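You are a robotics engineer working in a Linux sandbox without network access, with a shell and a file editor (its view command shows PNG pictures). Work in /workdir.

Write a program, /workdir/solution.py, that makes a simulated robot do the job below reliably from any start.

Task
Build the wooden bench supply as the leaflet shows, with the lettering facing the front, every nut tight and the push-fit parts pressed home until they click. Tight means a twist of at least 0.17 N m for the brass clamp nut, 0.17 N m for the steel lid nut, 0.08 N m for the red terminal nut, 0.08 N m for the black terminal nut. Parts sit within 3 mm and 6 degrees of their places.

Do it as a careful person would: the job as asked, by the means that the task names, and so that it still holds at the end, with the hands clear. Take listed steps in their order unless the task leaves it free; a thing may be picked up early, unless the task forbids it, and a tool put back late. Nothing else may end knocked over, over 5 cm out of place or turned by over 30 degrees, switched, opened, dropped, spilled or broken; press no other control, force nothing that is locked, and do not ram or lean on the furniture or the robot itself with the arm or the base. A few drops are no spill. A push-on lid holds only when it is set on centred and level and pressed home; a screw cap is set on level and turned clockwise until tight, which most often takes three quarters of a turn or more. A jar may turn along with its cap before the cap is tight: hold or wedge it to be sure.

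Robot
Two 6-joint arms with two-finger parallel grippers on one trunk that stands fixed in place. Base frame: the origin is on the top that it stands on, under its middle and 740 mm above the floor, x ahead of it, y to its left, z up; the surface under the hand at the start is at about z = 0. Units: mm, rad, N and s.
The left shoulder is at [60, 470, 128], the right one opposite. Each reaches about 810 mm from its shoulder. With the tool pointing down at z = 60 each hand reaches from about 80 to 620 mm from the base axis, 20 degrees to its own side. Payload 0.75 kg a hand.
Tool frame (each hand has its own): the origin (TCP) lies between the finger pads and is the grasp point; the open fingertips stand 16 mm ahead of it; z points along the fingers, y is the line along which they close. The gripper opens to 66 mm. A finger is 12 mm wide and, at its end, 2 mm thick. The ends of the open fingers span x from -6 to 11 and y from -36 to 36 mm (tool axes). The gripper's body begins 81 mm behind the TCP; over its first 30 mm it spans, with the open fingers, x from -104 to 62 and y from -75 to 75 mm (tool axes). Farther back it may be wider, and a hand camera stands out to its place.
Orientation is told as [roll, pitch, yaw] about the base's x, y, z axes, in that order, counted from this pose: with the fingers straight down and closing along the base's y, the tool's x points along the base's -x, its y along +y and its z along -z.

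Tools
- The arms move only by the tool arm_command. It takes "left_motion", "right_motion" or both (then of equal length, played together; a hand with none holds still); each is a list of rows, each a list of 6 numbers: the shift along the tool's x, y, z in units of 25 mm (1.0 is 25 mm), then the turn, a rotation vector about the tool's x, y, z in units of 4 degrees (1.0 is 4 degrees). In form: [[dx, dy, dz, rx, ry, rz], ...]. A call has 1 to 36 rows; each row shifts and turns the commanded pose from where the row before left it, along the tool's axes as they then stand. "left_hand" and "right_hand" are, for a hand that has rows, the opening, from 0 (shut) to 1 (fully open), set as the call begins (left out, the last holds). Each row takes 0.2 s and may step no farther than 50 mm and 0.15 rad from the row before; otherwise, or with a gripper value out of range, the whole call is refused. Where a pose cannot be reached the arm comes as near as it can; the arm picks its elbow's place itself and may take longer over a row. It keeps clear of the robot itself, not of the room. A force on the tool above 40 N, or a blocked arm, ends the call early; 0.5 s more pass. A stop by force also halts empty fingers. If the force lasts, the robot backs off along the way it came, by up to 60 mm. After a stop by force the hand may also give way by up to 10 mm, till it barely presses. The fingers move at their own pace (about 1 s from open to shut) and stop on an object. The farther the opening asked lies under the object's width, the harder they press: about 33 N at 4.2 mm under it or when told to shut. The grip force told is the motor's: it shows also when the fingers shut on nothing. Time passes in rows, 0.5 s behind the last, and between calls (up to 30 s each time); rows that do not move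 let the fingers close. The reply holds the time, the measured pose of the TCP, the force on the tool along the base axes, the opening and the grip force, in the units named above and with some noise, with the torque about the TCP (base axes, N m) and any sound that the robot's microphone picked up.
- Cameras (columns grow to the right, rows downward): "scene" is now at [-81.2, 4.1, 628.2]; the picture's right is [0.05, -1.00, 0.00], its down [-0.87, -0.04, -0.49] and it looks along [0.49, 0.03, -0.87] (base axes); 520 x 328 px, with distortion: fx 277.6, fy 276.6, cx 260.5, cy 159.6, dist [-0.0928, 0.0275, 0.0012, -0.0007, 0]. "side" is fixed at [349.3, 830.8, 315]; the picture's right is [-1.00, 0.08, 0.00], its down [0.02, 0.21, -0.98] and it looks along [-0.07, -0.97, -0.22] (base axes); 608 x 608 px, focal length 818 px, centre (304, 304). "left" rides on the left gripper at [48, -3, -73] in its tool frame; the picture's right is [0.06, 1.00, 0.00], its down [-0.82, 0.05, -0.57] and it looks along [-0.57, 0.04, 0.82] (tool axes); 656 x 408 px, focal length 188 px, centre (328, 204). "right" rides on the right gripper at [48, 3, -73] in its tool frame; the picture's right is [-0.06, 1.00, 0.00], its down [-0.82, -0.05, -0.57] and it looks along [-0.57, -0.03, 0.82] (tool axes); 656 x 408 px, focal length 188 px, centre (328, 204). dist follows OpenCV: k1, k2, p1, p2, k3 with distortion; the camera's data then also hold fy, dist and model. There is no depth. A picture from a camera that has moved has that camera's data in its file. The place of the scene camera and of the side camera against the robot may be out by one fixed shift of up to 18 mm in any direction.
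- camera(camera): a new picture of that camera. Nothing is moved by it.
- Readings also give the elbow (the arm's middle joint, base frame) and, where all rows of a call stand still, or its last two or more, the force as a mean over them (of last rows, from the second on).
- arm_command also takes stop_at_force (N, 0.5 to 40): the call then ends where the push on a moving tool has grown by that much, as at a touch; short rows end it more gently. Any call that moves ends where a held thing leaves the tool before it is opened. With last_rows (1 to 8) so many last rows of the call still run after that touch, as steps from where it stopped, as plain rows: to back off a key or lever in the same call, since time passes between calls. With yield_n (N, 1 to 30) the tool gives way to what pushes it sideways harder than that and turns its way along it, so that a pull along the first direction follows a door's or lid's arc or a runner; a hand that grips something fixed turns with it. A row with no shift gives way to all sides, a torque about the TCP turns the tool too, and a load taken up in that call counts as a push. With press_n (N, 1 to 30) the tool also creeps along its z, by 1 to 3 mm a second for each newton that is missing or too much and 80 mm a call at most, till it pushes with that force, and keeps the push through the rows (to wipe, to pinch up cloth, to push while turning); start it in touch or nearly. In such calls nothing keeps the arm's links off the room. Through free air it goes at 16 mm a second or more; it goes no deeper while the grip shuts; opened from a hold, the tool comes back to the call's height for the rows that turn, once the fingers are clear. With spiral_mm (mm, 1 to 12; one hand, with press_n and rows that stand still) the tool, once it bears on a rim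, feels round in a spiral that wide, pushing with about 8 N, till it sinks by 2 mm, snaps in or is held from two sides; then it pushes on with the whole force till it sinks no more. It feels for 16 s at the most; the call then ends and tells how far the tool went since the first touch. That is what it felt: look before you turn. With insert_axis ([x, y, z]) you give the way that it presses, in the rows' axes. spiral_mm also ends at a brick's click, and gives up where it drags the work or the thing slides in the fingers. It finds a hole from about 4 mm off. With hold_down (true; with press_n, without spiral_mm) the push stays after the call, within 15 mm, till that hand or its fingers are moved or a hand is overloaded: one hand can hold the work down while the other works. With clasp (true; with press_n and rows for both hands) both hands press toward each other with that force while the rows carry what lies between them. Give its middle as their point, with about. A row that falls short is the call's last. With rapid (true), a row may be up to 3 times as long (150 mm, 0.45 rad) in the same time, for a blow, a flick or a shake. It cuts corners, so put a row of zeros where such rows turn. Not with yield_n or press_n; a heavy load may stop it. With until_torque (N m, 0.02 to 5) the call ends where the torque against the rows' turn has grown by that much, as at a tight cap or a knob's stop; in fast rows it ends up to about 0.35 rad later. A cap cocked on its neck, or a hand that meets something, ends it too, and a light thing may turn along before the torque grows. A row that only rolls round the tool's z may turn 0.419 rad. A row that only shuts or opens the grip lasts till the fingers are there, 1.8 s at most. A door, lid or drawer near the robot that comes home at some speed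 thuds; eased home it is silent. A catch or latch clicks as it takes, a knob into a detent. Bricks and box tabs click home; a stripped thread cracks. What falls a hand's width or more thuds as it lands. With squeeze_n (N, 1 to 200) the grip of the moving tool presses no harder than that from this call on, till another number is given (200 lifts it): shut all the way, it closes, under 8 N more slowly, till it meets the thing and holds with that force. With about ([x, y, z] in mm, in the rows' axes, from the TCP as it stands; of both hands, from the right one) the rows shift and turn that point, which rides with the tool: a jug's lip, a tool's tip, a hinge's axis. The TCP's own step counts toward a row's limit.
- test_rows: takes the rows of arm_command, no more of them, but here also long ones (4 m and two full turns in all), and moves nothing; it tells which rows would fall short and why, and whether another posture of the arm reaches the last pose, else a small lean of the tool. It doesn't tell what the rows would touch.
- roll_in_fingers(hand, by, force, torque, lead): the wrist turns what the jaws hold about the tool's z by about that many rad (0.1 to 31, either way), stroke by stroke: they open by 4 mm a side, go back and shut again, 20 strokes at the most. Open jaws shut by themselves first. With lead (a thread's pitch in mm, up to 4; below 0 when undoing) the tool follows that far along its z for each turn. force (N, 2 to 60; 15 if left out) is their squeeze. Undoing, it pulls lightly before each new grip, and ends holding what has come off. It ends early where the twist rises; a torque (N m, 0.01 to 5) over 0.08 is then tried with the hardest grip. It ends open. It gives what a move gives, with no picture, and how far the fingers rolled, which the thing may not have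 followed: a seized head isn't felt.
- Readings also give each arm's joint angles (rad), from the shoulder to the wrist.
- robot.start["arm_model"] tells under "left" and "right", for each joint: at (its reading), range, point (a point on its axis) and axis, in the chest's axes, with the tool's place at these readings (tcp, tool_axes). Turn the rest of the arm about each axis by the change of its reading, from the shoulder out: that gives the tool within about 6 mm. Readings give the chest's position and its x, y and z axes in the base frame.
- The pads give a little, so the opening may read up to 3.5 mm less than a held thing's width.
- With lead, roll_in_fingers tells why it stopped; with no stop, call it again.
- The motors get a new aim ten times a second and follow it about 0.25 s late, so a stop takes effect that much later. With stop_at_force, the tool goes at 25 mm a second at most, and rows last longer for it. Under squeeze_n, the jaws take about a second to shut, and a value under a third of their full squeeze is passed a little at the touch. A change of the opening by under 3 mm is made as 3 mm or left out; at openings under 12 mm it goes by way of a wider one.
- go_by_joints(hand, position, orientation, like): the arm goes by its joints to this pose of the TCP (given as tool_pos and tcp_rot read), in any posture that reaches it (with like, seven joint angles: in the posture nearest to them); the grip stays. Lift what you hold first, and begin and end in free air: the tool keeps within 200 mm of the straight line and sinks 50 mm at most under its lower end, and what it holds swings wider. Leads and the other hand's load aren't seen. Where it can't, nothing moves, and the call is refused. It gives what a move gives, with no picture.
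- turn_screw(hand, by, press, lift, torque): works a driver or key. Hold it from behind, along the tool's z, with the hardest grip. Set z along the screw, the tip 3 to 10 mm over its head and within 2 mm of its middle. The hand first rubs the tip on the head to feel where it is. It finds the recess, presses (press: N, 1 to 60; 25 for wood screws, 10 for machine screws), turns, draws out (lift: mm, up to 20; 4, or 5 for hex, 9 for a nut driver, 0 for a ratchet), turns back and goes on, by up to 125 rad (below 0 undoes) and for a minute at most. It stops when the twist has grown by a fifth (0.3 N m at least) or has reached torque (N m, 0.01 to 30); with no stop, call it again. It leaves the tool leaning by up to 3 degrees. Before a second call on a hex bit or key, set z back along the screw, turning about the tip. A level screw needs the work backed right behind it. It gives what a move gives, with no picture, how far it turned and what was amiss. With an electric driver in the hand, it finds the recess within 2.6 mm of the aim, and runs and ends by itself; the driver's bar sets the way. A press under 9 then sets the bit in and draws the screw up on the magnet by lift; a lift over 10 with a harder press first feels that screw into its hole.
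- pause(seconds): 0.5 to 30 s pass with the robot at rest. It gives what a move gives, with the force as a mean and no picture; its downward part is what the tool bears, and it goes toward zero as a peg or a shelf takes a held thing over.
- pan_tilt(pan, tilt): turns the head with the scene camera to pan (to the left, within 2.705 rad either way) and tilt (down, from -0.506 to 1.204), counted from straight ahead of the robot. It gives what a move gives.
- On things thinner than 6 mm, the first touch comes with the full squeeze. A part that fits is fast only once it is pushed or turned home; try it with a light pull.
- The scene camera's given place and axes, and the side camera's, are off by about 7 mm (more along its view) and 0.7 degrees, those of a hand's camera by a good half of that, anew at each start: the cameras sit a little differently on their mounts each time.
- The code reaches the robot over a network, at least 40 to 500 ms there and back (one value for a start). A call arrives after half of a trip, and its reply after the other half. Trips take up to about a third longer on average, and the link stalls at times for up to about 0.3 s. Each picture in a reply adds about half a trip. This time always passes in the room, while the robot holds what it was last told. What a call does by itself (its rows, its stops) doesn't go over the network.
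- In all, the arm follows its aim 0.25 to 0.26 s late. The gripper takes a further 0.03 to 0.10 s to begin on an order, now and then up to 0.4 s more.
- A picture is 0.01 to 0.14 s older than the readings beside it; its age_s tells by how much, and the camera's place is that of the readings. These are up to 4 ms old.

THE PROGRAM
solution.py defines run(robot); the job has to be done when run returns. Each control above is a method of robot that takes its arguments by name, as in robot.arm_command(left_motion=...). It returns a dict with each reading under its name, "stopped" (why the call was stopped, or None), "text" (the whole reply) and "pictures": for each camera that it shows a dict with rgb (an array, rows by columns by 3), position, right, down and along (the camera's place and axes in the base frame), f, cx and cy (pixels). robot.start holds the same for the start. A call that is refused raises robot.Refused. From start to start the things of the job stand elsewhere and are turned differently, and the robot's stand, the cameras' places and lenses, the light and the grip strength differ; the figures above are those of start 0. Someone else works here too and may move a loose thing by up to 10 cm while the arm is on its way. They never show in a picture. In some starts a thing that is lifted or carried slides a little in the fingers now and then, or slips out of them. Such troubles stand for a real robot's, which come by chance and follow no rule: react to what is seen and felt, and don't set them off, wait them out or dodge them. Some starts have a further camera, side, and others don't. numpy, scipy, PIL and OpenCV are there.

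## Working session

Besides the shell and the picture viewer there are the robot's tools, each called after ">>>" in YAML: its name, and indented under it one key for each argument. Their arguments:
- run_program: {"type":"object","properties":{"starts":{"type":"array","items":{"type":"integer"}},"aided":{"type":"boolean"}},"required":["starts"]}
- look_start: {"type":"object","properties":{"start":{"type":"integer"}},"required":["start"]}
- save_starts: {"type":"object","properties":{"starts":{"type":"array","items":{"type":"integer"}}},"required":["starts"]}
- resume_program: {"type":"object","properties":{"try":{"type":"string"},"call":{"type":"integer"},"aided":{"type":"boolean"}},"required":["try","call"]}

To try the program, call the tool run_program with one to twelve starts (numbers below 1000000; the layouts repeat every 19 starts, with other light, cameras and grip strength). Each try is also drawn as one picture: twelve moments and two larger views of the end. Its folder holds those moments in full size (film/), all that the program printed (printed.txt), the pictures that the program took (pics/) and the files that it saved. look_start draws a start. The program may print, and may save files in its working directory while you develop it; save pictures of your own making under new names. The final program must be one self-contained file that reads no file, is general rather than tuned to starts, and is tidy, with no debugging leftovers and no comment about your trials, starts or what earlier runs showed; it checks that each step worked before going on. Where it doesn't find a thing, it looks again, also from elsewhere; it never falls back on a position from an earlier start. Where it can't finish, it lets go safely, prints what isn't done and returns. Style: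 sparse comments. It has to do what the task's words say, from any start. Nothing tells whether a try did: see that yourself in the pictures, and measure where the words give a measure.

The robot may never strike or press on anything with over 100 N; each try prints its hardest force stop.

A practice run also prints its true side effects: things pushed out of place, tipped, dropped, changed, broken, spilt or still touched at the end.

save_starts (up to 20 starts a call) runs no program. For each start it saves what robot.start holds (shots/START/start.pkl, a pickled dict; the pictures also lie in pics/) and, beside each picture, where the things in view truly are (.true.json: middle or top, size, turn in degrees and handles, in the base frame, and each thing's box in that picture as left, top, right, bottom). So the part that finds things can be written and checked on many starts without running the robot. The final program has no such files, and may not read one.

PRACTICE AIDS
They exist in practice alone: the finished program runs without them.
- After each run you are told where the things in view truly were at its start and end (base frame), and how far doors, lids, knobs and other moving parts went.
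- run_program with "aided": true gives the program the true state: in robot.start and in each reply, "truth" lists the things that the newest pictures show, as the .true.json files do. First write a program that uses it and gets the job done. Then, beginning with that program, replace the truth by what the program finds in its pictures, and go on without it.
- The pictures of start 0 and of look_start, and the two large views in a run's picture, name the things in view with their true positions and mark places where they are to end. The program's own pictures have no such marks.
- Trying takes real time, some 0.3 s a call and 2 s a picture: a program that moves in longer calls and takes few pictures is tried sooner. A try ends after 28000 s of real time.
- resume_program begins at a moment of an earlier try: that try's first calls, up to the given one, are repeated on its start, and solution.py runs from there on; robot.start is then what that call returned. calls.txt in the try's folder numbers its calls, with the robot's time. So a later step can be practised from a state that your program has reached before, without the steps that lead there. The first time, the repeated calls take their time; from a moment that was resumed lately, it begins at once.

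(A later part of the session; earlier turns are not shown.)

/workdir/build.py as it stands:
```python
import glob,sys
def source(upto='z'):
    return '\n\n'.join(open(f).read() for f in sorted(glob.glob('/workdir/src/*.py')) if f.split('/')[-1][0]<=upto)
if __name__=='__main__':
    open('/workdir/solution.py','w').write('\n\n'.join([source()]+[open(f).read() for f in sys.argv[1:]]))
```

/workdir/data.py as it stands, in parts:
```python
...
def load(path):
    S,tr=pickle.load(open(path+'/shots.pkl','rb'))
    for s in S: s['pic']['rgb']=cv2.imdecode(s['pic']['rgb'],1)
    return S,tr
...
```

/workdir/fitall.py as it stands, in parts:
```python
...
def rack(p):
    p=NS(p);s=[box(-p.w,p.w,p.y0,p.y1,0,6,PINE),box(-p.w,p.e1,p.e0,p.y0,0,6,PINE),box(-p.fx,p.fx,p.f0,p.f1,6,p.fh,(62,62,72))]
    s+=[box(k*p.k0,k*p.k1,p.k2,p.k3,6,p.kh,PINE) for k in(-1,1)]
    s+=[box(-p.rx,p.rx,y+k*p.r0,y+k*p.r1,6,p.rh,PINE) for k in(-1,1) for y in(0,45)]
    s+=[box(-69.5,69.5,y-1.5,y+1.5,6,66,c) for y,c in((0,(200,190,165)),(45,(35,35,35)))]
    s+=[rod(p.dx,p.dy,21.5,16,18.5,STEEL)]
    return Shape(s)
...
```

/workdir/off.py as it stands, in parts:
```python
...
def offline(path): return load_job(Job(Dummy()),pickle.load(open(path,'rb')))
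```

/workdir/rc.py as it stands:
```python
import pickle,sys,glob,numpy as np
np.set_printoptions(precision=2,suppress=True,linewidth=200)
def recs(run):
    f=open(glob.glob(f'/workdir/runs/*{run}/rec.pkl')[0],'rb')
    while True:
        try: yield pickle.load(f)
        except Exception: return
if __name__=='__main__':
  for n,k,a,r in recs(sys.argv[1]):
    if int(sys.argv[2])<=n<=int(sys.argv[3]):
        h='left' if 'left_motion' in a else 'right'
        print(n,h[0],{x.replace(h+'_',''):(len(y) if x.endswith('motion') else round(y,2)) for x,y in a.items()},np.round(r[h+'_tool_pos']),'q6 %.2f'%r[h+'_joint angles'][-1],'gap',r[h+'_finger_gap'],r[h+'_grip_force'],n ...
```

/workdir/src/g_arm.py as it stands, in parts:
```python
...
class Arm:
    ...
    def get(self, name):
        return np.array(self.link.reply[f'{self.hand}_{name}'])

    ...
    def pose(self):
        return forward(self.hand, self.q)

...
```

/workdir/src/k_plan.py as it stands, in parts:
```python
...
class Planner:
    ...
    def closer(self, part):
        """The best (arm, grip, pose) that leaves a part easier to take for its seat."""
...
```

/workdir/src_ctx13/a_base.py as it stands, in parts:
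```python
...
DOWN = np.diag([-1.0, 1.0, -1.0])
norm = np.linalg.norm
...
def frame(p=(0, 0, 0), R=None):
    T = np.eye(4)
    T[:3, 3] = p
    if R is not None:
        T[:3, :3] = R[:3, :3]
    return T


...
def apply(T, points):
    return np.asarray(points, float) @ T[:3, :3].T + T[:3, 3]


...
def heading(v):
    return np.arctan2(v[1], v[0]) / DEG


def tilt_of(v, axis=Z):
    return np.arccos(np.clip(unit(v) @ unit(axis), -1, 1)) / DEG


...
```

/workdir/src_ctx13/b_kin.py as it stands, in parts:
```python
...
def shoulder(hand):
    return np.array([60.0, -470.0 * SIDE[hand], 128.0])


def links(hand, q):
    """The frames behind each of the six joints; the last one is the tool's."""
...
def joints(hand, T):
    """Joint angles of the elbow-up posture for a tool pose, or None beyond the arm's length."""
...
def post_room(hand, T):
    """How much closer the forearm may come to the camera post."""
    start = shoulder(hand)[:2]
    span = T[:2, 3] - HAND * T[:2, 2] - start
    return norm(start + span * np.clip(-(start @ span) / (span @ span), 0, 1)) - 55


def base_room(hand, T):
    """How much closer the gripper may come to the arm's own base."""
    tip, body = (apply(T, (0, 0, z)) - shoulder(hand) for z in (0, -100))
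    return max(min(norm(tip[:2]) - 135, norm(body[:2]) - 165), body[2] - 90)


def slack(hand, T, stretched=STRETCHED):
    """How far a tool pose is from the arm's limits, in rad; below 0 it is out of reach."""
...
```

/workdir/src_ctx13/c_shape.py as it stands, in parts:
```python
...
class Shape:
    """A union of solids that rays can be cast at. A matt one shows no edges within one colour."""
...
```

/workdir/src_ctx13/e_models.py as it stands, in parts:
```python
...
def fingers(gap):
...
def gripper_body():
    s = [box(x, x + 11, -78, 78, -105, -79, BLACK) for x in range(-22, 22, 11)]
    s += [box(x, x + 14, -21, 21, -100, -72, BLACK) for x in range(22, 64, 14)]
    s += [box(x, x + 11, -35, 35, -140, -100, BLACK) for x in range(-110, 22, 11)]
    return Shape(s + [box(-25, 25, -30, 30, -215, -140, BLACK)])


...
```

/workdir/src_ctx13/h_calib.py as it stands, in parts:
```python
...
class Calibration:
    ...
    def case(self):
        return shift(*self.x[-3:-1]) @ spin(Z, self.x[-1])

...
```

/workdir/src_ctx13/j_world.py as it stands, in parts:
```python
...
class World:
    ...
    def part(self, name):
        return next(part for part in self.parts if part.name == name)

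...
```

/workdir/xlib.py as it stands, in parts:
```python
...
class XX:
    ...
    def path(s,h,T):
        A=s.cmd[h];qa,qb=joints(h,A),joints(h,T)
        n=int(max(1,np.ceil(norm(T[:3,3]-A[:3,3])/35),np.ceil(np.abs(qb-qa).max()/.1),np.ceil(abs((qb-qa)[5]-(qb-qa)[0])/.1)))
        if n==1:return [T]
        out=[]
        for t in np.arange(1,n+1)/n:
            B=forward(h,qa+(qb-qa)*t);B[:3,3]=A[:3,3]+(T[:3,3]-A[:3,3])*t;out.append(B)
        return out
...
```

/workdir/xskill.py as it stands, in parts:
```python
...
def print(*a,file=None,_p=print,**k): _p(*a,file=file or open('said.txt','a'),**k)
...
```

```bash
cd /workdir; cat > q1.py <<'E'
from rc import *
for n,k,a,r in recs('042_start176'):
    if n in (980,981,990,1002,1011): print(n,a,{x:r[x] for x in r if x.startswith('right') or x in('text','stopped')})
E
python3 q1.py; sed -n 495,505p runs/042_start176/notes.txt; cat xdev.py | head -120
```

```text
980 {'right_motion': [[-0.060856760765339, 0.028003772792812923, 0.1079334703911809, -0.03781741889333912, 0.02802507943435062, 0.009830674777829075], [-0.06376423553952919, 0.010842151361888454, 0.10994457416514251, 0.012780258957840981, 0.004952054773751099, -0.027877453289581307], [-0.06381173600754436, 0.010808237975991232, 0.10991168019046882, 0.012783003942474884, 0.0049821380756012714, -0.027849970910477872], [0.0, 0.0, 0.0, 0.0, 0.0, 0.0]]} {'stopped': None, 'right_tool_pos': [227.2, -462.5, 24.5], 'right_tcp_rot': [0.009, 0.658, -1.368], 'right_ft_force': [0.6, -1.3, 2.4], 'right_wrist_torque': [0.0, 0.1, -0.02], 'right_finger_gap': 36.9, 'right_grip_force': 0.1, 'right_joint angles': [-0.534, -0.03, 0.0, 2.567, 0.531, 1.136, 0.476], 'right_elbow': [103.9, -496.0, 429.9], "right joints allow a turn about the tool's z of": [0.0, 0.0]}
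981 {'right_motion': [[-0.13313795775509787, 0.05059357904590911, -0.005167260748562512, -0.23257953543223037, -0.1687218130455925, -0.051971647906764534], [-0.10247159165111952, 0.0538477058747992, 0.04051821029131361, -0.16030988656053438, -0.16187770329732115, -0.14834858808981555], [0.0, 0.0, 0.0, 0.0, 0.0, 0.0]]} {'stopped': None, 'right_tool_pos': [227.1, -462.4, 24.4], 'right_tcp_rot': [0.009, 0.658, -1.368], 'right_ft_force': [0.1, -0.9, 2.5], 'right_wrist_torque': [0.03, 0.11, -0.04], 'right_finger_gap': 36.9, 'right_grip_force': 0.0, 'right_joint angles': [-0.534, -0.03, 0.0, 2.567, 0.531, 1.136, 0.476], 'right_elbow': [103.9, -496.0, 429.9], 'right hand out of reach, approached as far as the arm can': "row 1 (row 1: the arm would meet the robot's body; short by 4.0 mm and 0.017 rad)", "right joints allow a turn about the tool's z of": [0.0, 0.0]}
990 {'right_motion': [[-0.2818321324909652, 0.021646869930121965, 0.33124839504258263, 0.09388954466135925, 0.11236080264703575, 0.03921286978754621], [0.0, 0.0, 0.0, 0.0, 0.0, 0.0]]} {'stopped': None, 'right_tool_pos': [226.1, -461.8, 24.3], 'right_tcp_rot': [0.007, 0.66, -1.368], 'right_ft_force': [0.1, -0.5, 1.8], 'right_wrist_torque': [0.02, 0.05, -0.01], 'right_finger_gap': 36.9, 'right_grip_force': 0.1, 'right_joint angles': [-0.534, -0.028, 0.0, 2.571, 0.531, 1.136, 0.475], 'right_elbow': [103.9, -496.0, 429.9], 'right hand out of reach, approached as far as the arm can': "row 1 (row 1: the arm would meet the robot's body; short by 11.0 mm and 0.017 rad)", "right joints allow a turn about the tool's z of": [0.0, 0.0]}
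1002 {'right_motion': [[0.11069933532041432, 0.029763373892302526, 0.1416203391639624, 0.07090460028076877, -0.00959348268715109, 0.0020588802201899447], [0.1016018334480782, -0.017417790739775684, 0.08449284788263639, 0.08271067021587392, 0.08016390224877032, -0.06292283451856419], [0.10126862893120006, -0.014070180740200158, 0.08455271350642078, 0.07958028719806225, 0.08275093145642394, -0.061713892767694206], [0.10087651461055656, -0.010726342863919172, 0.08458363247386615, 0.07636630928634083, 0.08528254719342349, -0.0605558429440955], [0.0, 0.0, 0.0, 0.0, 0.0, 0.0]]} {'stopped': None, 'right_tool_pos': [227.7, -458.8, 34.4], 'right_tcp_rot': [-0.016, -0.663, 1.775], 'right_ft_force': [0.4, -0.6, 2.5], 'right_wrist_torque': [0.03, 0.1, 0.02], 'right_finger_gap': 36.9, 'right_grip_force': 0.0, 'right_joint angles': [-0.525, -0.07, 0.0, 2.566, 0.534, 1.171, -2.641], 'right_elbow': [92.9, -488.9, 431.0], 'right hand out of reach, approached as far as the arm can': "row 1 (row 1: the arm would meet the robot's body; short by 4.0 mm and 0.0 rad)", "right joints allow a turn about the tool's z of": [2.618, -0.175]}
1011 {'right_motion': [[0.4799963575558991, 0.025373572000647757, 0.5963074400649157, -0.3076907232811163, -0.28899749682305015, 0.23381560859534523], [0.0, 0.0, 0.0, 0.0, 0.0, 0.0]]} {'stopped': None, 'right_tool_pos': [227.0, -458.5, 34.1], 'right_tcp_rot': [-0.014, -0.665, 1.773], 'right_ft_force': [1.9, 0.7, 1.2], 'right_wrist_torque': [0.05, 0.05, 0.01], 'right_finger_gap': 36.9, 'right_grip_force': 0.0, 'right_joint angles': [-0.525, -0.068, 0.0, 2.567, 0.534, 1.169, -2.642], 'right_elbow': [93.9, -489.9, 431.0], 'right hand out of reach, approached as far as the arm can': "row 1 (row 1: the arm would meet the robot's body; short by 19.0 mm and 0.035 rad)",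 "right joints allow a turn about the tool's z of": [2.618, -0.175]}
#952      roll -2.30 lag 0.012 tw 0.32 [ 1.   0.  -0.4] [-0. -2.  5.] 20.1 
== #955 lid nut  true 1 0 0 yaw - tilt 0 405s fetch2 put_down1 stroke6
ck done10 955
#961  measure outlet False 0.17 [0. 0. 0. 0. 0. 0.]
#961 fetch outlet right False lean 40 
#972 find done
#977  measure outlet True 0.56 [-0.3 -0.2 -0.6  0.   0.   0.9]
#990 TROUBLE the hand did not get to the outlet
#998  measure outlet True 0.62 [ 0.3  0.3 -0.8  0.3 -0.1 -0.3]
#1011 TROUBLE the hand did not get to the outlet
#1019  measure outlet True 0.56 [-0.3 -0.3  0.9 -0.3  0.1  0.5]
np.set_printoptions(precision=1,suppress=True,linewidth=200)
import pickle,os,re,time
NAMES={'transformer':'ring transformer','disc':'steel clamp disc','brass nut':'brass clamp nut','board':'green regulator board','heat sink':'finned heat sink','capacitor':'blue smoothing capacitor','back panel':'black back panel','front panel':'cream front panel','lid':'plywood supply lid','lid nut':'steel lid nut','voltmeter':'black panel voltmeter','outlet':'blue charging outlet','switch':'red rocker switch','knob':'white voltage knob','case':'plywood supply case'}
def pack(v,tag):
    return dict(tag=tag,h=v.arm.hand,png=cv2.imencode('.png',v.rgb)[1],gains=np.ones(3),pose=v.pose,tool=v.tool,gap=v.gap,f=v.f,centre=v.centre)
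def g6(A,B): return gap6(A,B)*[1,1,1,1/DEG,1/DEG,1/DEG]
class Overtime(Exception): pass
LIMIT=[1e18]
class Spy:
    def __init__(s,robot,n=0): s.r,s.n,s.start,s.Refused,s.truth,s.log=robot,n,robot.start,robot.Refused,robot.start.get('truth',[]),open('log.txt','w');s.rec=open('rec.pkl','wb')
    def __getattr__(s,k):
        def f(**a):
            if time.time()>LIMIT[0]: raise Overtime()
            s.n+=1;r=getattr(s.r,k)(**a)
            if k!='camera': pickle.dump((s.n,k,a,{x:y for x,y in r.items() if x not in('pictures','truth','text')}),s.rec);s.rec.flush()
            if r.get('truth'):
                s.truth=r['truth']
                for t in s.truth:
                    if 'case' in t['name']:
                        c=np.r_[t['centre'][:2],t['yaw']]
                        if 'c' in vars(s) and abs(c-s.c).max()>1.5: note('   ! case moved',c-s.c,'by call',s.n);abs(c-s.c).max()>8 and print('   ! case moved',c-s.c,'by call',s.n)
                        if 'c' not in vars(s) or abs(c-s.c).max()>1.5: s.c=c
            if re.search('crack|thud',r['text']): print('  #',s.n,extra(r)[-60:])
            if k!='camera': s.log.write(f"#{s.n} {k} { {x:(len(y) if x.endswith('motion') else y) for x,y in a.items()} }\n{r['text']}\n");s.log.flush()
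            return r
        return f
def extra(r): return ' | '.join(l for l in r['text'].split('\n') if not re.match(r'(time_s|left[_ ]|right[_ ]|chest|head pan|stops so far|$)',l))
def note(*a):
    with open('notes.txt','a') as f: print(*a,file=f)
SHOTS=[0]
def shot(name,views,items,size=330):
    ims=[]
    for view in views:
        uvs=[view.project(apply(T,Outline(view,s,T,(),1.5).points)) for s,T in items]
        u=uvs[0] if len(uvs[0]) else np.array([[0,0],view.size]);c=(u.min(0)+u.max(0))/2;r=max((u.max(0)-u.min(0)).max()/2+14,30);k=size/2/r
        im=cv2.warpAffine(np.clip(view.rgb[...,::-1],0,255).astype(np.uint8),np.array([[-k,0,size/2+c[0]*k],[0,-k,size/2+c[1]*k]]),(size,size),flags=cv2.INTER_CUBIC)
        for j,uv in enumerate(uvs):
            for p in np.rint((c-uv)*k+size/2).astype(int):
                if 0<=p.min() and p.max()<size: im[p[1],p[0]]=[(0,255,255),(255,0,255),(255,255,0)][j%3]
        for col,w in(((0,0,0),3),((255,255,255),1)): cv2.putText(im,name,(3,14),0,.45,col,w)
        ims.append(im)
    SHOTS[0]+=1;os.makedirs('o',exist_ok=True);cv2.imwrite(f'o/{SHOTS[0]:03d}_{name.split()[0]}.png',np.hstack(ims))
def save(job,tag):
    ids={id(t):k for k,t in enumerate(job.world.things+job.arms)}
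    pickle.dump(dict(n=job.link.robot.n,arms=[{k:v for k,v in vars(a).items() if k not in('link','held','hold')} for a in job.arms],held=[ids.get(id(a.held)) for a in job.arms],holds=[a.hold and vars(a.hold) for a in job.arms],
        things=[(ids.get(id(t.parent)),{k:v for k,v in vars(t).items() if k in('local','done','turn','fast','last_seen')}) for t in job.world.things],elbow=dict(ELBOW_OUT),start=job.world.case_start,
        leaflet=[(s.low,s.high) for t in job.world.things if t.name=='leaflet' for s in t.shape.solids]),open(f'ck_{tag}.pkl','wb'));note('ck',tag,job.link.robot.n)
def load_job(job,d):
    job.world.case_start=d.get('start',d['things'][0][1]['local'])
    if d['leaflet']: job.world.add_fixture('leaflet',[Solid(a,b,WHITE) for a,b in d['leaflet']])
    allt=job.world.things+job.arms;ELBOW_OUT.update(d['elbow'])
    for a,v,h,g in zip(job.arms,d['arms'],d['held'],d['holds']):
        vars(a).update(v);a.held=None if h is None else allt[h]
        if g:
            a.hold=Grip.__new__(Grip);vars(a.hold).update(g)
            if h is not None and hasattr(allt[h],'seat'): a.hold=next((k for k in seat_grips(allt[h]) if np.allclose(k.pose,a.hold.pose)),a.hold)
    for t,(p,v) in zip(job.world.things,d['things']): vars(t).update(v);t.parent=None if p is None else allt[p]
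    return job
def restore(robot,path):
    d=pickle.load(open(path,'rb'));spy=Spy(robot,d['n']);spy.start=dict(robot.start,pictures={h:spy.camera(camera=h)['pictures'][h] for h in SIDE})
    if 'left_tool_pos' not in spy.start: spy.start=dict(spy.pause(seconds=.5),pictures=spy.start['pictures'])
    return load_job(Job(spy),d)
def tpose(t): return shift(*t['centre'][:2])@spin(Z,t['yaw'])
def from_truth(job,tr):
    W=job.world;tr=list(tr)
    for p in W.parts:
        t=next((t for t in tr if t['name']==NAMES.get(p.name)),None)
        if t is None: continue
        tr.remove(t);T=tpose(t)@shift(z=t['foot_top_z'][0])
        p.pose=T@{'board':shift(z=1.6),'lid':shift(z=7),'voltmeter':shift(z=14),'heat sink':shift(z=9)@spin(X,103)@shift(z=-12.5),'capacitor':shift(0,12.5,11)@spin(X,90),
          'switch':shift(z=7.7)@spin(Y,-82),'outlet':shift(0,-2,7.8)@spin(X,79)}.get(p.name,np.eye(4))
        if p.name=='front panel': W.rack.pose=tpose(t)
    for p in W.parts:
        if p.name in('heat sink','capacitor','switch','outlet') and p.local is not None:
            T=p.nearest_rest(p.pose);p.pose=raised(T,min(W.support(p,T),6))
def true_in_case(job,name):
    r=job.link.robot;r.camera(camera='scene');c=[t for t in r.truth if t['name']==NAMES['case']][0]
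    return [(apply(inv(tpose(c)),t['centre']).round(1).tolist(),'yaw',round(wrap(t['yaw']-c['yaw'])),'tilt',t['tilt'],t['foot_top_z']) for t in r.truth if t['name']==NAMES[name]],c['centre'][:2],c['yaw']
def part(job,name,k=0): return [p for p in job.world.parts if p.name==name][k]
```

```bash
cd /workdir; cat > q2.py <<'E'
from rc import *
from build import source
exec(source())
import re
ev=[]
for d in sorted(glob.glob('runs/0[34]*')):
    if not os.path.exists(d+'/rec.pkl') if 'os' in dir() else False: continue
    try: R=list(recs(d[5:]))
    except Exception: continue
    last=None
    for n,k,a,r in R:
        for h in('left','right'):
            t=r.get(h+' hand out of reach, approached as far as the arm can')
            if t:
                T=frame(r[h+'_tool_pos'],Rotation.from_euler('xyz',r[h+'_tcp_rot']).as_matrix()@DOWN)
                why=re.sub(r'row \d+|short by.*','',t)
                if last is None or norm(last-T[:3,3])>8:
                    ev.append((d,n,h,T,why,r[h+'_joint angles']))
                    print(d[5:],n,h[0],T[:3,3].round(),np.delete(r[h+'_joint angles'],2),'base %.0f post %.0f slack %.2f'%(base_room(h,T),post_room(h,T),slack(h,T)),why[:60])
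                last=T[:3,3]
pickle.dump(ev,open('v/ev.pkl','wb'))
E
python3 q2.py 2>&1 | tail -70; grep -n "def gripper_body" -A14 src/e_models.py; grep -n "def stand_solids" -A10 src/e_models.py
```

```text
031_start41 150 l [ 102. -193.   49.] [ 1.63  0.83  1.06 -0.67  0.7   0.87] base 439 post -23 slack -0.08  (: the arm would meet the robot's body; 
031_start41 170 l [  98. -181.  111.] [ 1.66  0.77  0.96 -0.66  0.93  0.75] base 433 post -39 slack -0.13  (: the arm would meet the robot's body; 
031_start46 25 l [115. -58. 165.] [ 1.74  0.57  1.14 -0.81  1.47 -1.14] base 350 post -35 slack -0.12  (: the arm would meet the robot's body; 
031_start46 27 l [133. -52. 149.] [ 1.66  0.51  1.23 -0.66  1.34 -1.32] base 342 post -37 slack -0.12  (: the arm would meet the robot's body; 
031_start49 25 l [116. -68. 166.] [ 1.73  0.61  1.07 -0.79  1.48 -1.14] base 360 post -40 slack -0.13  (: the arm would meet the robot's body; 
031_start49 134 l [185. 290.  44.] [ 0.14 -0.18  2.88  1.36  0.96 -2.6 ] base -3 post 419 slack -0.19  (: the arm would meet the robot's body; 
031_start49 148 l [186. 301.  60.] [ 0.24 -0.39  2.79  1.01  0.92  1.07] base 3 post 416 slack -0.09  (: the arm would meet the robot's body; 
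034_start50 1637 r [ 94. 216. 103.] [ 1.66  0.89  0.8  -0.68  0.89  0.84] base 461 post -39 slack -0.13  (: the arm would meet the robot's body; 
038_start119 1894 r [ 165. -353.   46.] [ 0.76 -0.42  2.64  0.07  0.99  0.68] base -1 post 342 slack -0.22  (: the arm would meet the robot's body; 
038_start121 948 r [ 133. -341.   52.] [ 0.81 -0.1   2.45  0.19  1.32  0.32] base 13 post 317 slack 0.07  (: the arm would meet the robot's body; 
038_start122 515 r [ 165. -138.  311.] [ 1.4   0.07  1.23 -0.26  1.95  1.17] base 193 post 107 slack 0.25  (: the arm would meet the other arm; 
038_start122 517 l [114. -58. 134.] [ 1.5   0.67  0.87 -0.07  1.61 -0.07] base 367 post 39 slack 0.13  (: the arm would meet the other arm; 
038_start122 950 r [ 104. -319.   57.] [ 1.04 -0.38  2.58  0.22  1.11  0.72] base 5 post 291 slack -0.22  (: the arm would meet the robot's body; 
040_start138 1149 r [ 168. -352.   34.] [ 0.67 -0.3   2.61  0.15  1.    0.54] base 9 post 354 slack 0.04  (: the arm would meet the robot's body; 
041_start157 1110 r [ 168. -350.   37.] [ 0.68 -0.32  2.62  0.15  0.99  0.54] base 9 post 353 slack 0.01  (: the arm would meet the robot's body; 
041_start159 1013 r [ 136. -341.   52.] [ 0.8  -0.1   2.44  0.19  1.32  0.32] base 15 post 320 slack 0.07  (: the arm would meet the robot's body; 
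042_start176 981 r [ 227. -462.   24.] [-0.53 -0.03  2.57  0.53  1.14  0.48] base 21 post 419 slack -0.01  (: the arm would meet the robot's body; 
042_start176 1001 r [ 228. -459.   34.] [-0.53 -0.07  2.57  0.53  1.17 -2.64] base 20 post 419 slack 0.06  (: the arm would meet the robot's body; 
042_start176 1023 r [ 227. -463.   25.] [-0.53 -0.03  2.57  0.53  1.13  0.48] base 21 post 419 slack -0.00  (: the arm would meet the robot's body; 
042_start176 1043 r [ 227. -459.   34.] [-0.53 -0.07  2.57  0.53  1.17 -2.65] base 20 post 419 slack 0.06  (: the arm would meet the robot's body; 
042_start176 1067 r [ 228. -462.   25.] [-0.54 -0.03  2.56  0.53  1.14  0.47] base 22 post 419 slack -0.01  (: the arm would meet the robot's body; 
042_start176 1085 r [ 226. -459.   34.] [-0.53 -0.07  2.57  0.53  1.17 -2.64] base 19 post 419 slack 0.06  (: the arm would meet the robot's body; 
042_start176 1132 r [ 168. -352.   36.] [ 0.67 -0.32  2.62  0.15  0.99  0.53] base 8 post 354 slack 0.01  (: the arm would meet the robot's body; 
042_start179 501 r [ 142. -124.  360.] [ 1.49  0.13  0.97 -0.31  2.09  1.19] base 238 post 83 slack 0.11  (: the arm would meet the other arm; 
45:def gripper_body():
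46-    s = [box(x, x + 11, -78, 78, -105, -79, BLACK) for x in range(-22, 22, 11)]
47-    s += [box(x, x + 14, -21, 21, -100, -72, BLACK) for x in range(22, 64, 14)]
48-    s += [box(x, x + 11, -35, 35, -140, -100, BLACK) for x in range(-110, 22, 11)]
49-    return Shape(s + [box(-25, 25, -30, 30, -215, -140, BLACK)])
50-
51-
52-def post(x, y, r, z0, z1, colour=STEEL, tip=1.0):
53-    return [rod(x, y, r, z0, z1 - 3 * tip, colour, n=12), rod(x, y, r, z1 - 3 * tip, z1, colour, top=r - tip, n=12)]
54-
55-
56-def case_solids():
57-    s = [box(-75, 75, -85, 85, 4, 12, WOOD), box(-60, 60, -70, 70, 0, 4, BLACK, weight=0), rod(0, 42, 27, 12, 13, BLACK, n=32),
58-         rod(0, 42, 7, 13, 30, WHITE), rod(0, 42, 2.6, 30, 57, STEEL, n=12)]
59-    for k in SIDES:
148:def stand_solids():
149-    """The robot's own camera post and arm bases."""
150-    mast = Solid(np.c_[circle(0, 0, 24), [110] * 20], np.c_[circle(-170, 0, 24), [620] * 20], BLACK)
151-    return [mast, rod(0, 0, 50, 0, 45, BLACK), rod(0, 0, 36, 45, 110, BLACK),
152-            *(rod(60, 470 * k, r, 0, z, BLACK) for k in SIDES for r, z in ((108, 14), (75, 170)))]
```

```bash
cd /workdir; cat > q3.py <<'E'
from rc import *
from build import source
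exec(source())
ev=pickle.load(open('v/ev.pkl','rb'))
for d,n,h,T,why,q in ev:
    if 'body' in why and base_room(h,T)<60:
        out=[]
        for nm,S in(('fing',fingers(40)),('bar',Shape(gripper_body().solids[:4])),('cam',Shape(gripper_body().solids[4:7])),('mot',Shape(gripper_body().solids[7:-1])),('wr',Shape(gripper_body().solids[-1:]))):
            P=apply(T,S.corners)-shoulder(h)*(1,1,0);r=norm(P[:,:2],axis=1);k=r.argmin();out.append('%s %.0f z%.0f'%(nm,r[k],P[k,2]))
        tip, body = (apply(T, (0, 0, z)) - shoulder(h) for z in (0, -100))
        print(d[5:],n,'tip %.0f body %.0f'%(norm(tip[:2]),norm(body[:2])),'q2 %.2f'%q[3],out)
E
python3 q3.py
```

```text
031_start49 134 tip 219 body 162 q2 2.88 ['fing 130 z74', 'bar 94 z88', 'cam 124 z52', 'mot 108 z109', 'wr 102 z151']
031_start49 148 tip 211 body 168 q2 2.79 ['fing 130 z106', 'bar 96 z127', 'cam 162 z150', 'mot 100 z61', 'wr 111 z203']
038_start119 1894 tip 158 body 164 q2 2.64 ['fing 108 z100', 'bar 101 z127', 'cam 106 z124', 'mot 124 z148', 'wr 128 z188']
038_start121 948 tip 148 body 194 q2 2.45 ['fing 123 z43', 'bar 141 z133', 'cam 125 z147', 'mot 163 z150', 'wr 182 z185']
038_start122 950 tip 157 body 170 q2 2.58 ['fing 108 z110', 'bar 94 z139', 'cam 122 z143', 'mot 129 z159', 'wr 138 z199']
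040_start138 1149 tip 160 body 174 q2 2.61 ['fing 115 z86', 'bar 112 z115', 'cam 112 z117', 'mot 135 z136', 'wr 142 z176']
041_start157 1110 tip 161 body 174 q2 2.62 ['fing 115 z88', 'bar 112 z117', 'cam 112 z119', 'mot 135 z138', 'wr 141 z178']
041_start159 1013 tip 150 body 195 q2 2.44 ['fing 124 z43', 'bar 143 z133', 'cam 126 z147', 'mot 164 z150', 'wr 183 z185']
042_start176 981 tip 167 body 186 q2 2.57 ['fing 122 z75', 'bar 103 z100', 'cam 145 z120', 'mot 147 z117', 'wr 162 z150']
042_start176 1001 tip 168 body 185 q2 2.57 ['fing 124 z93', 'bar 102 z109', 'cam 167 z77', 'mot 130 z180', 'wr 161 z160']
042_start176 1023 tip 167 body 186 q2 2.57 ['fing 122 z75', 'bar 104 z101', 'cam 145 z121', 'mot 147 z117', 'wr 163 z151']
042_start176 1043 tip 168 body 185 q2 2.57 ['fing 123 z93', 'bar 102 z109', 'cam 167 z77', 'mot 129 z180', 'wr 161 z159']
042_start176 1067 tip 168 body 187 q2 2.56 ['fing 123 z75', 'bar 105 z100', 'cam 146 z121', 'mot 148 z117', 'wr 164 z150']
042_start176 1085 tip 167 body 184 q2 2.57 ['fing 122 z93', 'bar 101 z109', 'cam 166 z77', 'mot 129 z181', 'wr 160 z160']
042_start176 1132 tip 160 body 173 q2 2.62 ['fing 115 z86', 'bar 112 z116', 'cam 111 z118', 'mot 134 z137', 'wr 140 z177']
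```

```bash
cd /workdir; cat runs/042_start173/sum.txt | tail -22; grep -n "leant\|TROUBLE\|put_down\|fetch\|  ! " runs/042_start173/notes.txt | sed -n 1,200p | awk -F'#' '$2+0>950' | cut -c1-200 | head -60
```

```text
#602 back panel  true -1 0 -0 yaw 0 tilt 0 h60 313s press1
#661 front panel  true 1 -0 -0 yaw 0 tilt 0 h60 191s press1
#700 lid  true 1 -1 0 yaw 0 tilt 0 79s
#838 lid nut  true 1 0 0 yaw - tilt 0 439s stroke7
#988 lid nut  true 1 -0 0 yaw - tilt 0 425s fetch2 put_down1 stroke6
#1120 outlet TROUBLE no grip was found for the outlet
#1134 outlet TROUBLE no grip was found for the outlet
#1148 outlet TROUBLE no grip was found for the outlet
#1162 outlet TROUBLE no grip was found for the outlet
#1176 outlet TROUBLE no grip was found for the outlet
#1190 outlet TROUBLE no grip was found for the outlet
#1204 outlet TROUBLE no grip was found for the outlet
#1247 voltmeter snap true 1 -1 1 yaw 1 tilt 0 113s fetch7 find9 put_down3
#1285 switch TROUBLE the left arm met something
#1297 switch TROUBLE the hand did not get to the switch
#1309 switch TROUBLE the hand did not get to the switch
#1321 switch TROUBLE the hand did not get to the switch
#1336 switch TROUBLE the hand did not get to the switch
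#1406 switch snap true 1 -0 -0 yaw 1 tilt 0 309s fetch8 put_down2
#1534 red nut   580s stroke8
#1670 black nut   618s stroke9
#1706 knob snap true 2 -1 1 yaw - tilt 0 116s
494:== #988 lid nut  true 1 -0 0 yaw - tilt 0 425s fetch2 put_down1 stroke6
497:#993 fetch outlet right False lean 40 
501:#1023 fetch outlet right True lean 25 [ 0.5  0.1 -0.1  0.   3.5  0. ]
503:#1026       ! the right wrist leant on something, up to 5 N
504:#1027       ! the right wrist leant on something, up to 9 N
505:#1028       ! the right wrist leant on something, up to 14 N
506:#1029       ! the right wrist leant on something, up to 13 N
507:#1030       ! the right wrist leant on something, up to 19 N
509:#1031       ! the right wrist leant on something, up to 29 N
510:#1031      dip 5.0 2 [-134.6 -206.8  -56.1] [-0.  3.  9.] the right wrist leant on something, up to 29 N
511:#1032       ! the right wrist leant on something, up to 29 N
512:#1033       ! the right wrist leant on something, up to 17 N
513:#1034       ! the right wrist leant on something, up to 18 N
514:#1034 put_down done
516:#1039 fetch outlet right False lean 0 
520:#1068 fetch voltmeter right True lean 2 [-1.1 -0.1 -0.  -0.1  1.3  0.1]
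524:#1077 put_down done
526:#1082 fetch outlet right False lean 2 
530:#1110 fetch red nut right True lean 14 [-0.7  0.1  0.7 -0.  -0.1  0. ]
534:#1120 put_down done
535:#1120 TROUBLE no grip was found for the outlet
537:#1134 TROUBLE no grip was found for the outlet
539:#1148 TROUBLE no grip was found for the outlet
541:#1162 TROUBLE no grip was found for the outlet
543:#1176 TROUBLE no grip was found for the outlet
545:#1190 TROUBLE no grip was found for the outlet
547:#1204 TROUBLE no grip was found for the outlet
550:#1228 fetch voltmeter right True lean 1 [-0.5 -0.  -1.5  0.3  1.3  0.3]
565:#1244       ! heard: snap
567:== #1247 voltmeter snap true 1 -1 1 yaw 1 tilt 0 113s fetch7 find9 put_down3
571:#1262 fetch switch right True lean 1 [-1.4 -0.1  0.1 -0.1 -1.4  0.1]
575:#1273 put_down done
577:#1285       ! stopped in row 4 (left hand): the force on the tool passed its limit at 43 N (the readings are from after the stop); the commanded pose is now the measured one
578:#1285 TROUBLE the left arm met something
580:#1297 TROUBLE the hand did not get to the switch
582:#1309 TROUBLE the hand did not get to the switch
584:#1321 TROUBLE the hand did not get to the switch
586:#1336 TROUBLE the hand did not get to the switch
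589:#1358 fetch switch left True lean 28 [ 1.  -0.5 -1.2 -0.1  0.4 -0.3]
593:#1368 put_down done
596:#1386 fetch switch right True lean 0 [-1.4  0.   0.8 -0.   0.9  0. ]
611:#1403       ! heard: snap
613:== #1406 switch snap true 1 -0 -0 yaw 1 tilt 0 309s fetch8 put_down2
617:#1420 fetch red nut right True lean 1 [-0.7  0.  -0.9  0.   0.3  0. ]
692:#1548 fetch black nut right True lean 1 [-0.7  0.  -0.8  0.   0.1 -0. ]
774:#1689 fetch knob right True lean 7 [-0.  -0.   2.4 -0.1  0.8  0. ]
789:#1703       ! heard: snap
```

```bash
cd /workdir; grep -h -o "[a-z ]*leant on[^.;]*" runs/04*/log.txt runs/03[5-9]*/log.txt | sed 's/[0-9]\+/N/g' | sort | uniq -c | sort -rn | head; grep -c "leant on" runs/04*/log.txt runs/03[5-9]*/log.txt | grep -v ":0"
```

```text
      9 the right wrist leant on something, up to N N
runs/042_start173/log.txt:9
```

```bash
cd /workdir; python3 rc.py 042_start173 1022 1036; python3 rc.py 042_start173 1274 1337 | cut -c1-150; cat pic.py
```

```text
1022 r {'motion': 7} [ 224. -260.   42.] q6 -2.57 gap 22.9 29.9 [-0. -1. -4.] -0.05 
1024 r {'motion': 26} [114.  33.  51.] q6 -2.13 gap 22.9 29.9 [2. 1. 3.] 0.03 
1026 r {'motion': 5} [114.  31.  38.] q6 -2.23 gap 22.9 30.4 [1. 2. 3.] -0.11 
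1027 r {'motion': 3} [115.  33.  38.] q6 -2.24 gap 22.9 29.2 [1. 4. 3.] 0.05 
1028 r {'motion': 3} [115.  32.  38.] q6 -2.25 gap 22.9 29.7 [-1.  1.  4.] -0.2 
1029 r {'motion': 3} [115.  32.  38.] q6 -2.25 gap 22.9 29.8 [-0.  1.  6.] -0.02 
1030 r {'motion': 2} [115.  31.  36.] q6 -2.23 gap 22.9 30.3 [-2.  1.  8.] 0.01 
1031 r {'motion': 5} [115.  31.  36.] q6 -2.22 gap 22.9 30.1 [-0.  3.  9.] 0.17 
1032 r {'motion': 2} [115.  31.  35.] q6 -2.22 gap 22.9 30.1 [0. 2. 6.] -0.03 
1033 r {'motion': 1, 'hand': 0.49} [115.  31.  36.] q6 -2.22 gap 32.9 0.0 [1. 4. 5.] 0.04 
1034 r {'motion': 7} [120.  26.  48.] q6 -2.15 gap 32.9 0.0 [ 2.  5. -3.] -0.04 
1035 r {'motion': 1, 'hand': 1.0} [120.  26.  48.] q6 -2.15 gap 65.9 0.1 [ 2.  5. -2.] 0.06 
1036 r {'motion': 28} [96. 97. 65.] q6 0.41 gap 65.9 0.0 [0. 3. 2.] 0.04 
1274 r {'motion': 28} [ 322. -424.  202.] q6 -0.26 gap 31.1 0.0 [5. 2. 2.] -0.06 
1275 l {'motion': 1, 'hand': 1.0} [310. 411. 207.] q6 -0.17 gap 65.9 0.0 [-0.  0. -0.] 0.02 
1276 l {'motion': 16} [154. 131.  72.] q6 -0.39 gap 65.9 0.0 [-0.  7.  0.] 0.09 
1278 l {'motion': 7} [140.  74.  63.] q6 -0.38 gap 65.9 0.1 [ 1. -1.  2.] -0.05 
1280 l {'motion': 1, 'hand': 0.53} [140.  74.  63.] q6 -0.38 gap 35.1 0.1 [1. 1. 2.] -0.08 
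1281 l {'motion': 6} [140.  74.  38.] q6 -0.36 gap 35.1 0.0 [ 1. -2.  2.] -0.1 
1282 l {'motion': 4} [140.  74.  37.] q6 -0.36 gap 34.8 0.0 [ 0. -4. 14.] -0.06 
1283 l {'motion': 4} [140.  74.  36.] q6 -0.36 gap 35.1 0.8 [ 0. -2. 23.] -0.08 
1284 l {'motion': 4} [140.  74.  36.] q6 -0.36 gap 35.1 1.2 [ 1.  0. 34.] -0.24 
1285 l {'motion': 4} [140.  74.  37.] q6 -0.36 gap 35.1 0.5 [ 0. -5.  1.] -0.03 stopped in row 4 (left hand): the force on the too
1286 l {'motion': 2} [140.  74.  37.] q6 -0.36 gap 35.1 0.2 [ 1. -4.  1.] -0.03 
1287 l {'motion': 1, 'hand': 0.65} [141.  74.  37.] q6 -0.36 gap 42.9 0.0 [0. 2. 1.] 0.01 
1288 l {'motion': 9} [141.  75.  79.] q6 -0.38 gap 42.9 0.0 [ 0. -2. -3.] 0.08 
1289 l {'motion': 1, 'hand': 1.0} [141.  75.  79.] q6 -0.38 gap 65.9 0.1 [ 0.  0. -3.] 0.08 
1290 l {'motion': 4} [152. 126.  89.] q6 -0.40 gap 65.9 0.0 [ 1. -9. -1.] 0.12 
1292 l {'motion': 4} [139.  77.  72.] q6 -0.39 gap 65.9 0.1 [-1.  8.  0.] -0.07 
1294 l {'motion': 1, 'hand': 0.53} [139.  76.  71.] q6 -0.39 gap 35.1 0.0 [-0.  8. -0.] -0.05 
1295 l {'motion': 7} [139.  73.  39.] q6 -0.37 gap 35.1 0.0 [ 1. -1.  2.] -0.09 
1296 l {'motion': 4} [140.  73.  33.] q6 -0.36 gap 34.8 0.0 [ 2. -9. 12.] 0.01 
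1297 l {'motion': 3} [140.  73.  32.] q6 -0.36 gap 34.8 0.1 [ 2. -8. 16.] -0.05 
1298 l {'motion': 2} [140.  73.  33.] q6 -0.36 gap 34.8 0.0 [ 1. -6. 12.] -0.12 
1299 l {'motion': 1, 'hand': 0.65} [143.  73.  33.] q6 -0.36 gap 42.5 0.1 [ 2. -9. 10.] -0.04 
1300 l {'motion': 9} [140.  76.  67.] q6 -0.38 gap 42.9 0.1 [-0.  0. -2.] 0.07 
1301 l {'motion': 1, 'hand': 1.0} [139.  76.  68.] q6 -0.38 gap 65.9 0.1 [ 0.  1. -2.] 0.03 
1302 l {'motion': 35} [107. 128.  81.] q6 2.84 gap 65.9 0.0 [ 1. -2.  1.] -0.07 
1304 l {'motion': 7} [141.  78.  61.] q6 2.77 gap 65.9 0.1 [ 0. -1.  2.] -0.09 
1306 l {'motion': 1, 'hand': 0.53} [140.  78.  61.] q6 2.77 gap 34.8 0.0 [-1. -2.  2.] -0.05 
1307 l {'motion': 5} [140.  78.  38.] q6 2.77 gap 34.8 0.2 [ 0. -2.  2.] -0.01 
1308 l {'motion': 3} [141.  78.  36.] q6 2.77 gap 34.8 0.0 [ 3. -5. 11.] -0.01 
1309 l {'motion': 4} [140.  77.  36.] q6 2.77 gap 34.8 0.0 [ 1. -5. 18.] -0.1 
1310 l {'motion': 2} [140.  77.  36.] q6 2.77 gap 34.8 0.1 [ 0. -4. 12.] -0.04 
1311 l {'motion': 1, 'hand': 0.65} [143.  77.  35.] q6 2.77 gap 42.5 0.2 [ 4. -7. 11.] -0.02 
1312 l {'motion': 9} [141.  78.  70.] q6 2.75 gap 42.9 0.0 [-1.  1. -3.] 0.04 
1313 l {'motion': 1, 'hand': 1.0} [141.  78.  71.] q6 2.75 gap 65.9 0.1 [ 0. -2. -3.] 0.05 
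1314 l {'motion': 28} [171.  23.  67.] q6 -0.49 gap 65.9 0.0 [-2. 12. -1.] 0.01 
1316 l {'motion': 8} [138.  75.  58.] q6 -0.39 gap 65.9 0.0 [-0.  0.  2.] -0.09 
1318 l {'motion': 1, 'hand': 0.53} [138.  75.  57.] q6 -0.39 gap 34.8 0.0 [1. 0. 2.] -0.03 
1319 l {'motion': 5} [140.  77.  39.] q6 -0.36 gap 34.8 0.0 [-0. -1.  1.] -0.11 
1320 l {'motion': 4} [140.  76.  32.] q6 -0.35 gap 34.8 0.0 [-1.  3.  8.] -0.02 
1321 l {'motion': 3} [139.  76.  32.] q6 -0.35 gap 34.8 0.0 [ 1.  2. 18.] -0.04 
1322 l {'motion': 2} [140.  75.  32.] q6 -0.35 gap 34.8 0.1 [ 1. -2. 14.] -0.04 
1323 l {'motion': 1, 'hand': 0.65} [143.  75.  32.] q6 -0.35 gap 42.5 0.1 [0. 3. 9.] -0.04 
1324 l {'motion': 9} [142.  75.  65.] q6 -0.37 gap 42.9 0.0 [ 0. -0. -4.] 0.06 
1325 l {'motion': 17} [315. 410. 203.] q6 -0.19 gap 42.9 0.1 [4. 0. 3.] -0.07 
1326 r {'motion': 1, 'hand': 1.0} [ 320. -425.  201.] q6 -0.26 gap 65.9 0.0 [-3. -1. -1.] -0.01 
1327 r {'motion': 31} [109. 121.  55.] q6 0.36 gap 65.9 0.0 [-1.  1.  1.] 0.05 
1329 r {'motion': 10} [148.  69.  48.] q6 0.28 gap 65.9 0.1 [0. 1. 2.] -0.03 
1331 r {'motion': 1, 'hand': 0.53} [148.  69.  47.] q6 0.28 gap 34.8 0.1 [-0.  0.  2.] -0.04 
1332 r {'motion': 4} [141.  67.  33.] q6 0.29 gap 34.8 0.0 [ 0. -0.  2.] -0.02 
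1333 r {'motion': 3} [140.  69.  28.] q6 0.28 gap 34.8 0.1 [-0.  0.  4.] -0.04 
1334 r {'motion': 3} [143.  70.  26.] q6 0.29 gap 34.8 0.0 [ 0. -1.  6.] 0.04 
1335 r {'motion': 2} [144.  70.  25.] q6 0.32 gap 34.8 0.0 [ 0. -0.  7.] 0.05 
1336 r {'motion': 2} [144.  70.  25.] q6 0.31 gap 34.4 0.1 [ 2. -1.  8.] -0.08 
1337 r {'motion': 2} [144.  70.  25.] q6 0.30 gap 34.8 0.0 [ 1. -1.  6.] 0.01 
import glob,sys,cv2,numpy as np,re
def pics(run):
    d=glob.glob(f'/workdir/runs/*{run}')[0]
    C=[int(l.split()[0]) for l in open(d+'/calls.txt') if l.strip().endswith('camera')]
    P=sorted((int(re.search(r'/(\d+)_',f[len(d):]).group(1)),f) for f in glob.glob(d+'/pics/*.png'));P=[f for n,f in P if n>0]
    return dict(zip(C,P)),len(C),len(P)
if __name__=='__main__':
    I=[]
    for a in sys.argv[1:]:
        run,n=a.split(':');M,c,p=pics(run);k=min(M,key=lambda k:abs(k-int(n)));print(run,k,M[k][-16:],c,p);I.append(cv2.resize(cv2.imread(M[k]),(656,408)))
    I+=[0*I[0]]*(len(I)%2);cv2.imwrite('v/a.png',np.vstack([np.hstack(I[k:k+2]) for k in range(0,len(I),2)]))
```

```bash
cd /workdir; python3 pic.py 042_start173:1025 042_start173:1038 042_start173:1277 042_start173:1279; python3 rc.py 042_start173 1262 1274 | cut -c1-150
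```

```text
042_start173 1025 s/1088_right.png 313 313
042_start173 1037 s/1100_right.png 313 313
042_start173 1277 cs/1344_left.png 313 313
042_start173 1279 cs/1346_left.png 313 313
1263 r {'motion': 14} [145.  73.  44.] q6 0.08 gap 20.7 29.8 [ -2. -11.  -1.] -0.05 
1265 r {'motion': 5} [148.  75.  35.] q6 0.08 gap 20.7 29.6 [ 1.  9. -0.] 0.02 
1266 r {'motion': 3} [149.  74.  24.] q6 0.08 gap 20.7 29.9 [ 2. 12. -2.] 0.01 
1267 r {'motion': 2} [146.  72.  24.] q6 0.08 gap 20.7 30.4 [ 0.  6. -2.] -0.06 
1268 r {'motion': 2} [148.  74.  24.] q6 0.08 gap 20.7 29.7 [ 1.  8. -1.] 0.04 
1269 r {'motion': 2} [146.  73.  24.] q6 0.08 gap 20.7 30.0 [-0. -2.  1.] -0.05 
1270 r {'motion': 6} [146.  73.  20.] q6 0.07 gap 20.7 30.2 [-1. -9.  4.] 0.02 
1271 r {'motion': 2} [146.  73.  20.] q6 0.07 gap 20.7 30.2 [-0. -0. -0.] 0.03 
1272 r {'motion': 1, 'hand': 0.47} [148.  72.  20.] q6 0.07 gap 30.7 0.1 [-1. -5.  0.] 0.0 
1273 r {'motion': 7} [148.  69.  45.] q6 0.07 gap 31.1 0.2 [ 0.  0. -3.] -0.04 
1274 r {'motion': 28} [ 322. -424.  202.] q6 -0.26 gap 31.1 0.0 [5. 2. 2.] -0.06 
```

View /workdir/v/a.png

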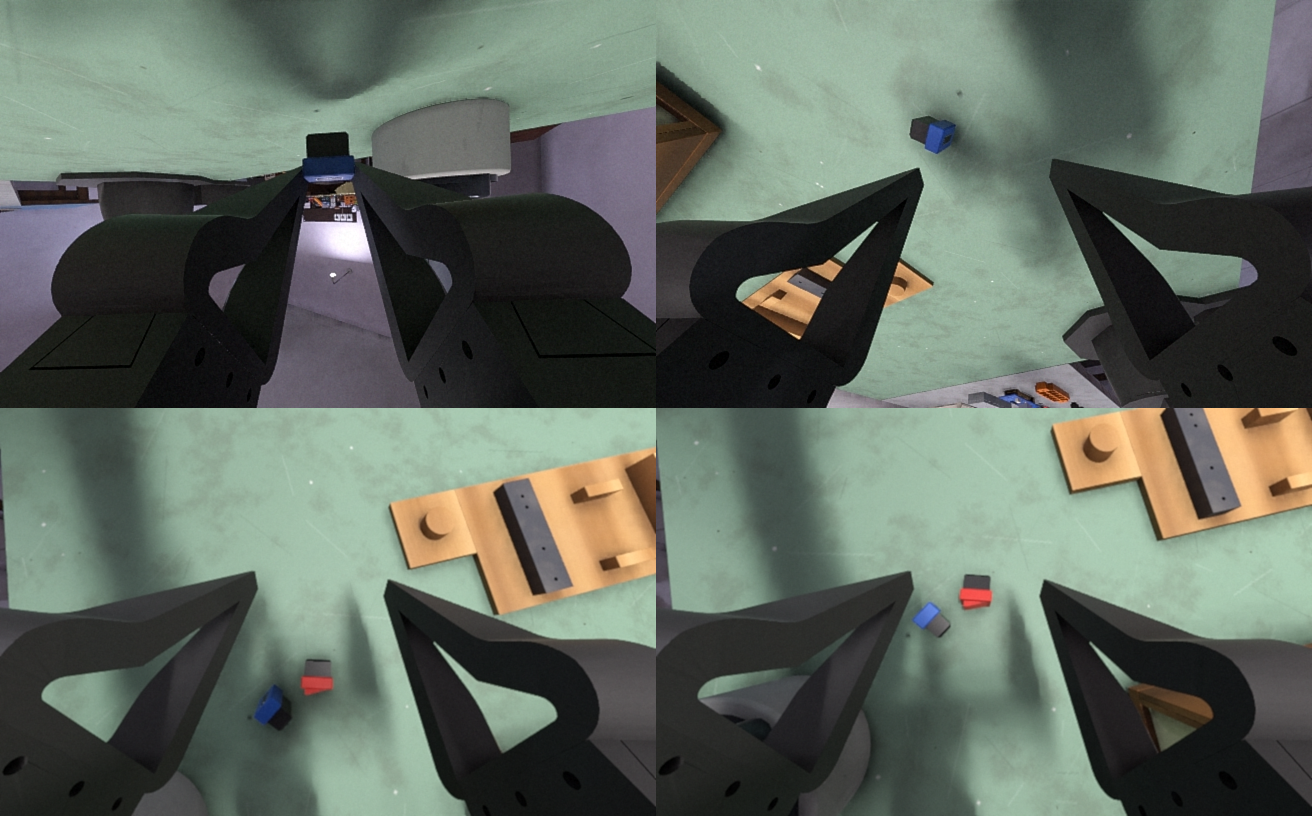

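```bash
cd /workdir; ls runs/042_start173/k | grep outlet; cat > q4.py <<'E'
from off import *
import glob
job=offline('runs/042_start173/ck_done10.pkl');W=job.world;P=job.planner
for f in sorted(glob.glob('runs/042_start173/k/*measure_outlet.pkl')):
    d=pickle.load(open(f,'rb'))
    for t,T in zip(W.things,d['poses']):
        if t.parent is None: t.local=T
    o=W.part('outlet');print(f[-24:],o.pose[:3,3],o.pose[:3,:3].round(2).tolist(),'rack',W.rack.pose[:3,3],heading(W.rack.pose[:3,0]),'case',W.case.pose[:3,3])
    c,b=P.closer(o);print(c,b and (b[0].hand,tilt_of((o.pose@b[1].pose)[:3,2],-Z),b[2][:3,3],tilt_of((b[2]@b[1].pose)[:3,2],-Z),tilt_of(b[2][:3,2])))
    if b:
        T=b[2]@b[1].pose;print('   wrist',apply(T,(0,0,-200)),'elbow',links(b[0].hand,joints(b[0].hand,T))[2][:3,3])
E
python3 q4.py; grep -n "def rack_solids" -A12 src/e_models.py
```

```text
0993_measure_outlet.pkl
1009_measure_outlet.pkl
1023_hold_outlet.pkl
1025_hold_outlet.pkl
1039_measure_outlet.pkl
1082_measure_outlet.pkl
/0993_measure_outlet.pkl [ 155.2 -211.3    7.5] [[0.5, 0.16, -0.85], [-0.87, 0.1, -0.49], [-0.0, 0.98, 0.19]] rack [486.7 145.4  -0.9] -90.2730313766568 case [323.4 -93.3   0.5]
4.8622301244119335 ('right', np.float64(39.52346282585516), array([150.,  80.,  12.]), np.float64(39.52346219715455), np.float64(0.0))
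   wrist [265.5  13.3 182.8] elbow [ 158.  -239.3  303.5]
/1009_measure_outlet.pkl [ 237.1 -249.3    8.2] [[0.63, 0.15, -0.76], [-0.77, 0.12, -0.62], [0.0, 0.98, 0.19]] rack [486.7 145.4  -0.9] -90.2730313766568 case [323.4 -93.3   0.5]
6.201717802487874 ('right', np.float64(25.507223055816652), array([110.,  40.,  12.]), np.float64(53.5072045788021), np.float64(0.0))
   wrist [256.6 -44.6 145.7] elbow [ 156.8 -260.3  328.6]
/1039_measure_outlet.pkl [109.9  42.2  12. ] [[-0.5, 0.86, -0.0], [-0.86, -0.5, 0.0], [-0.0, 0.0, 1.0]] rack [486.7 145.4  -0.9] -90.2730313766568 case [323.4 -93.3   0.5]
1.6448873505905908 ('right', np.float64(0.0), array([ 410., -280.,   12.]), np.float64(0.0), np.float64(0.0))
   wrist [ 411.7 -279.   230. ] elbow [ 191.6 -398.6  394.8]
/1082_measure_outlet.pkl [ 127.2 -154.8    5.3] [[-0.23, -0.24, 0.94], [0.97, -0.04, 0.23], [-0.02, 0.97, 0.24]] rack [486.7 145.4  -0.9] -90.2730313766568 case [323.4 -93.3   0.5]
3.7196194543793566 ('right', np.float64(1.7954795421993928), array([  90.6, -138.1,    8. ]), np.float64(1.5617585269363838), np.float64(79.00000000000004))
   wrist [  94.5 -125.   221. ] elbow [  71.5 -355.5  411.5]
140:def rack_solids():
141-    s = [box(-57.3, 57.3, -179, 60, 0, 6, PINE), box(-57, 2, -238, -179, 0, 6, PINE), box(-47.7, 47.7, -146.6, -122.7, 6, 16, FOAM),
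142-         rod(-28, -209, 10, 6, 16, PINE, weight=0)]
143-    for k in SIDES:
144-        s += [box(27 * k, 36 * k, -76.6, -43, 6, 18, PINE)] + [box(-42.5, 42.5, y + 1.7 * k, y + 9 * k, 6, 22, PINE) for y in (0, 45)]
145-    return s
146-
147-
148-def stand_solids():
149-    """The robot's own camera post and arm bases."""
150-    mast = Solid(np.c_[circle(0, 0, 24), [110] * 20], np.c_[circle(-170, 0, 24), [620] * 20], BLACK)
151-    return [mast, rod(0, 0, 50, 0, 45, BLACK), rod(0, 0, 36, 45, 110, BLACK),
152-            *(rod(60, 470 * k, r, 0, z, BLACK) for k in SIDES for r, z in ((108, 14), (75, 170)))]
```

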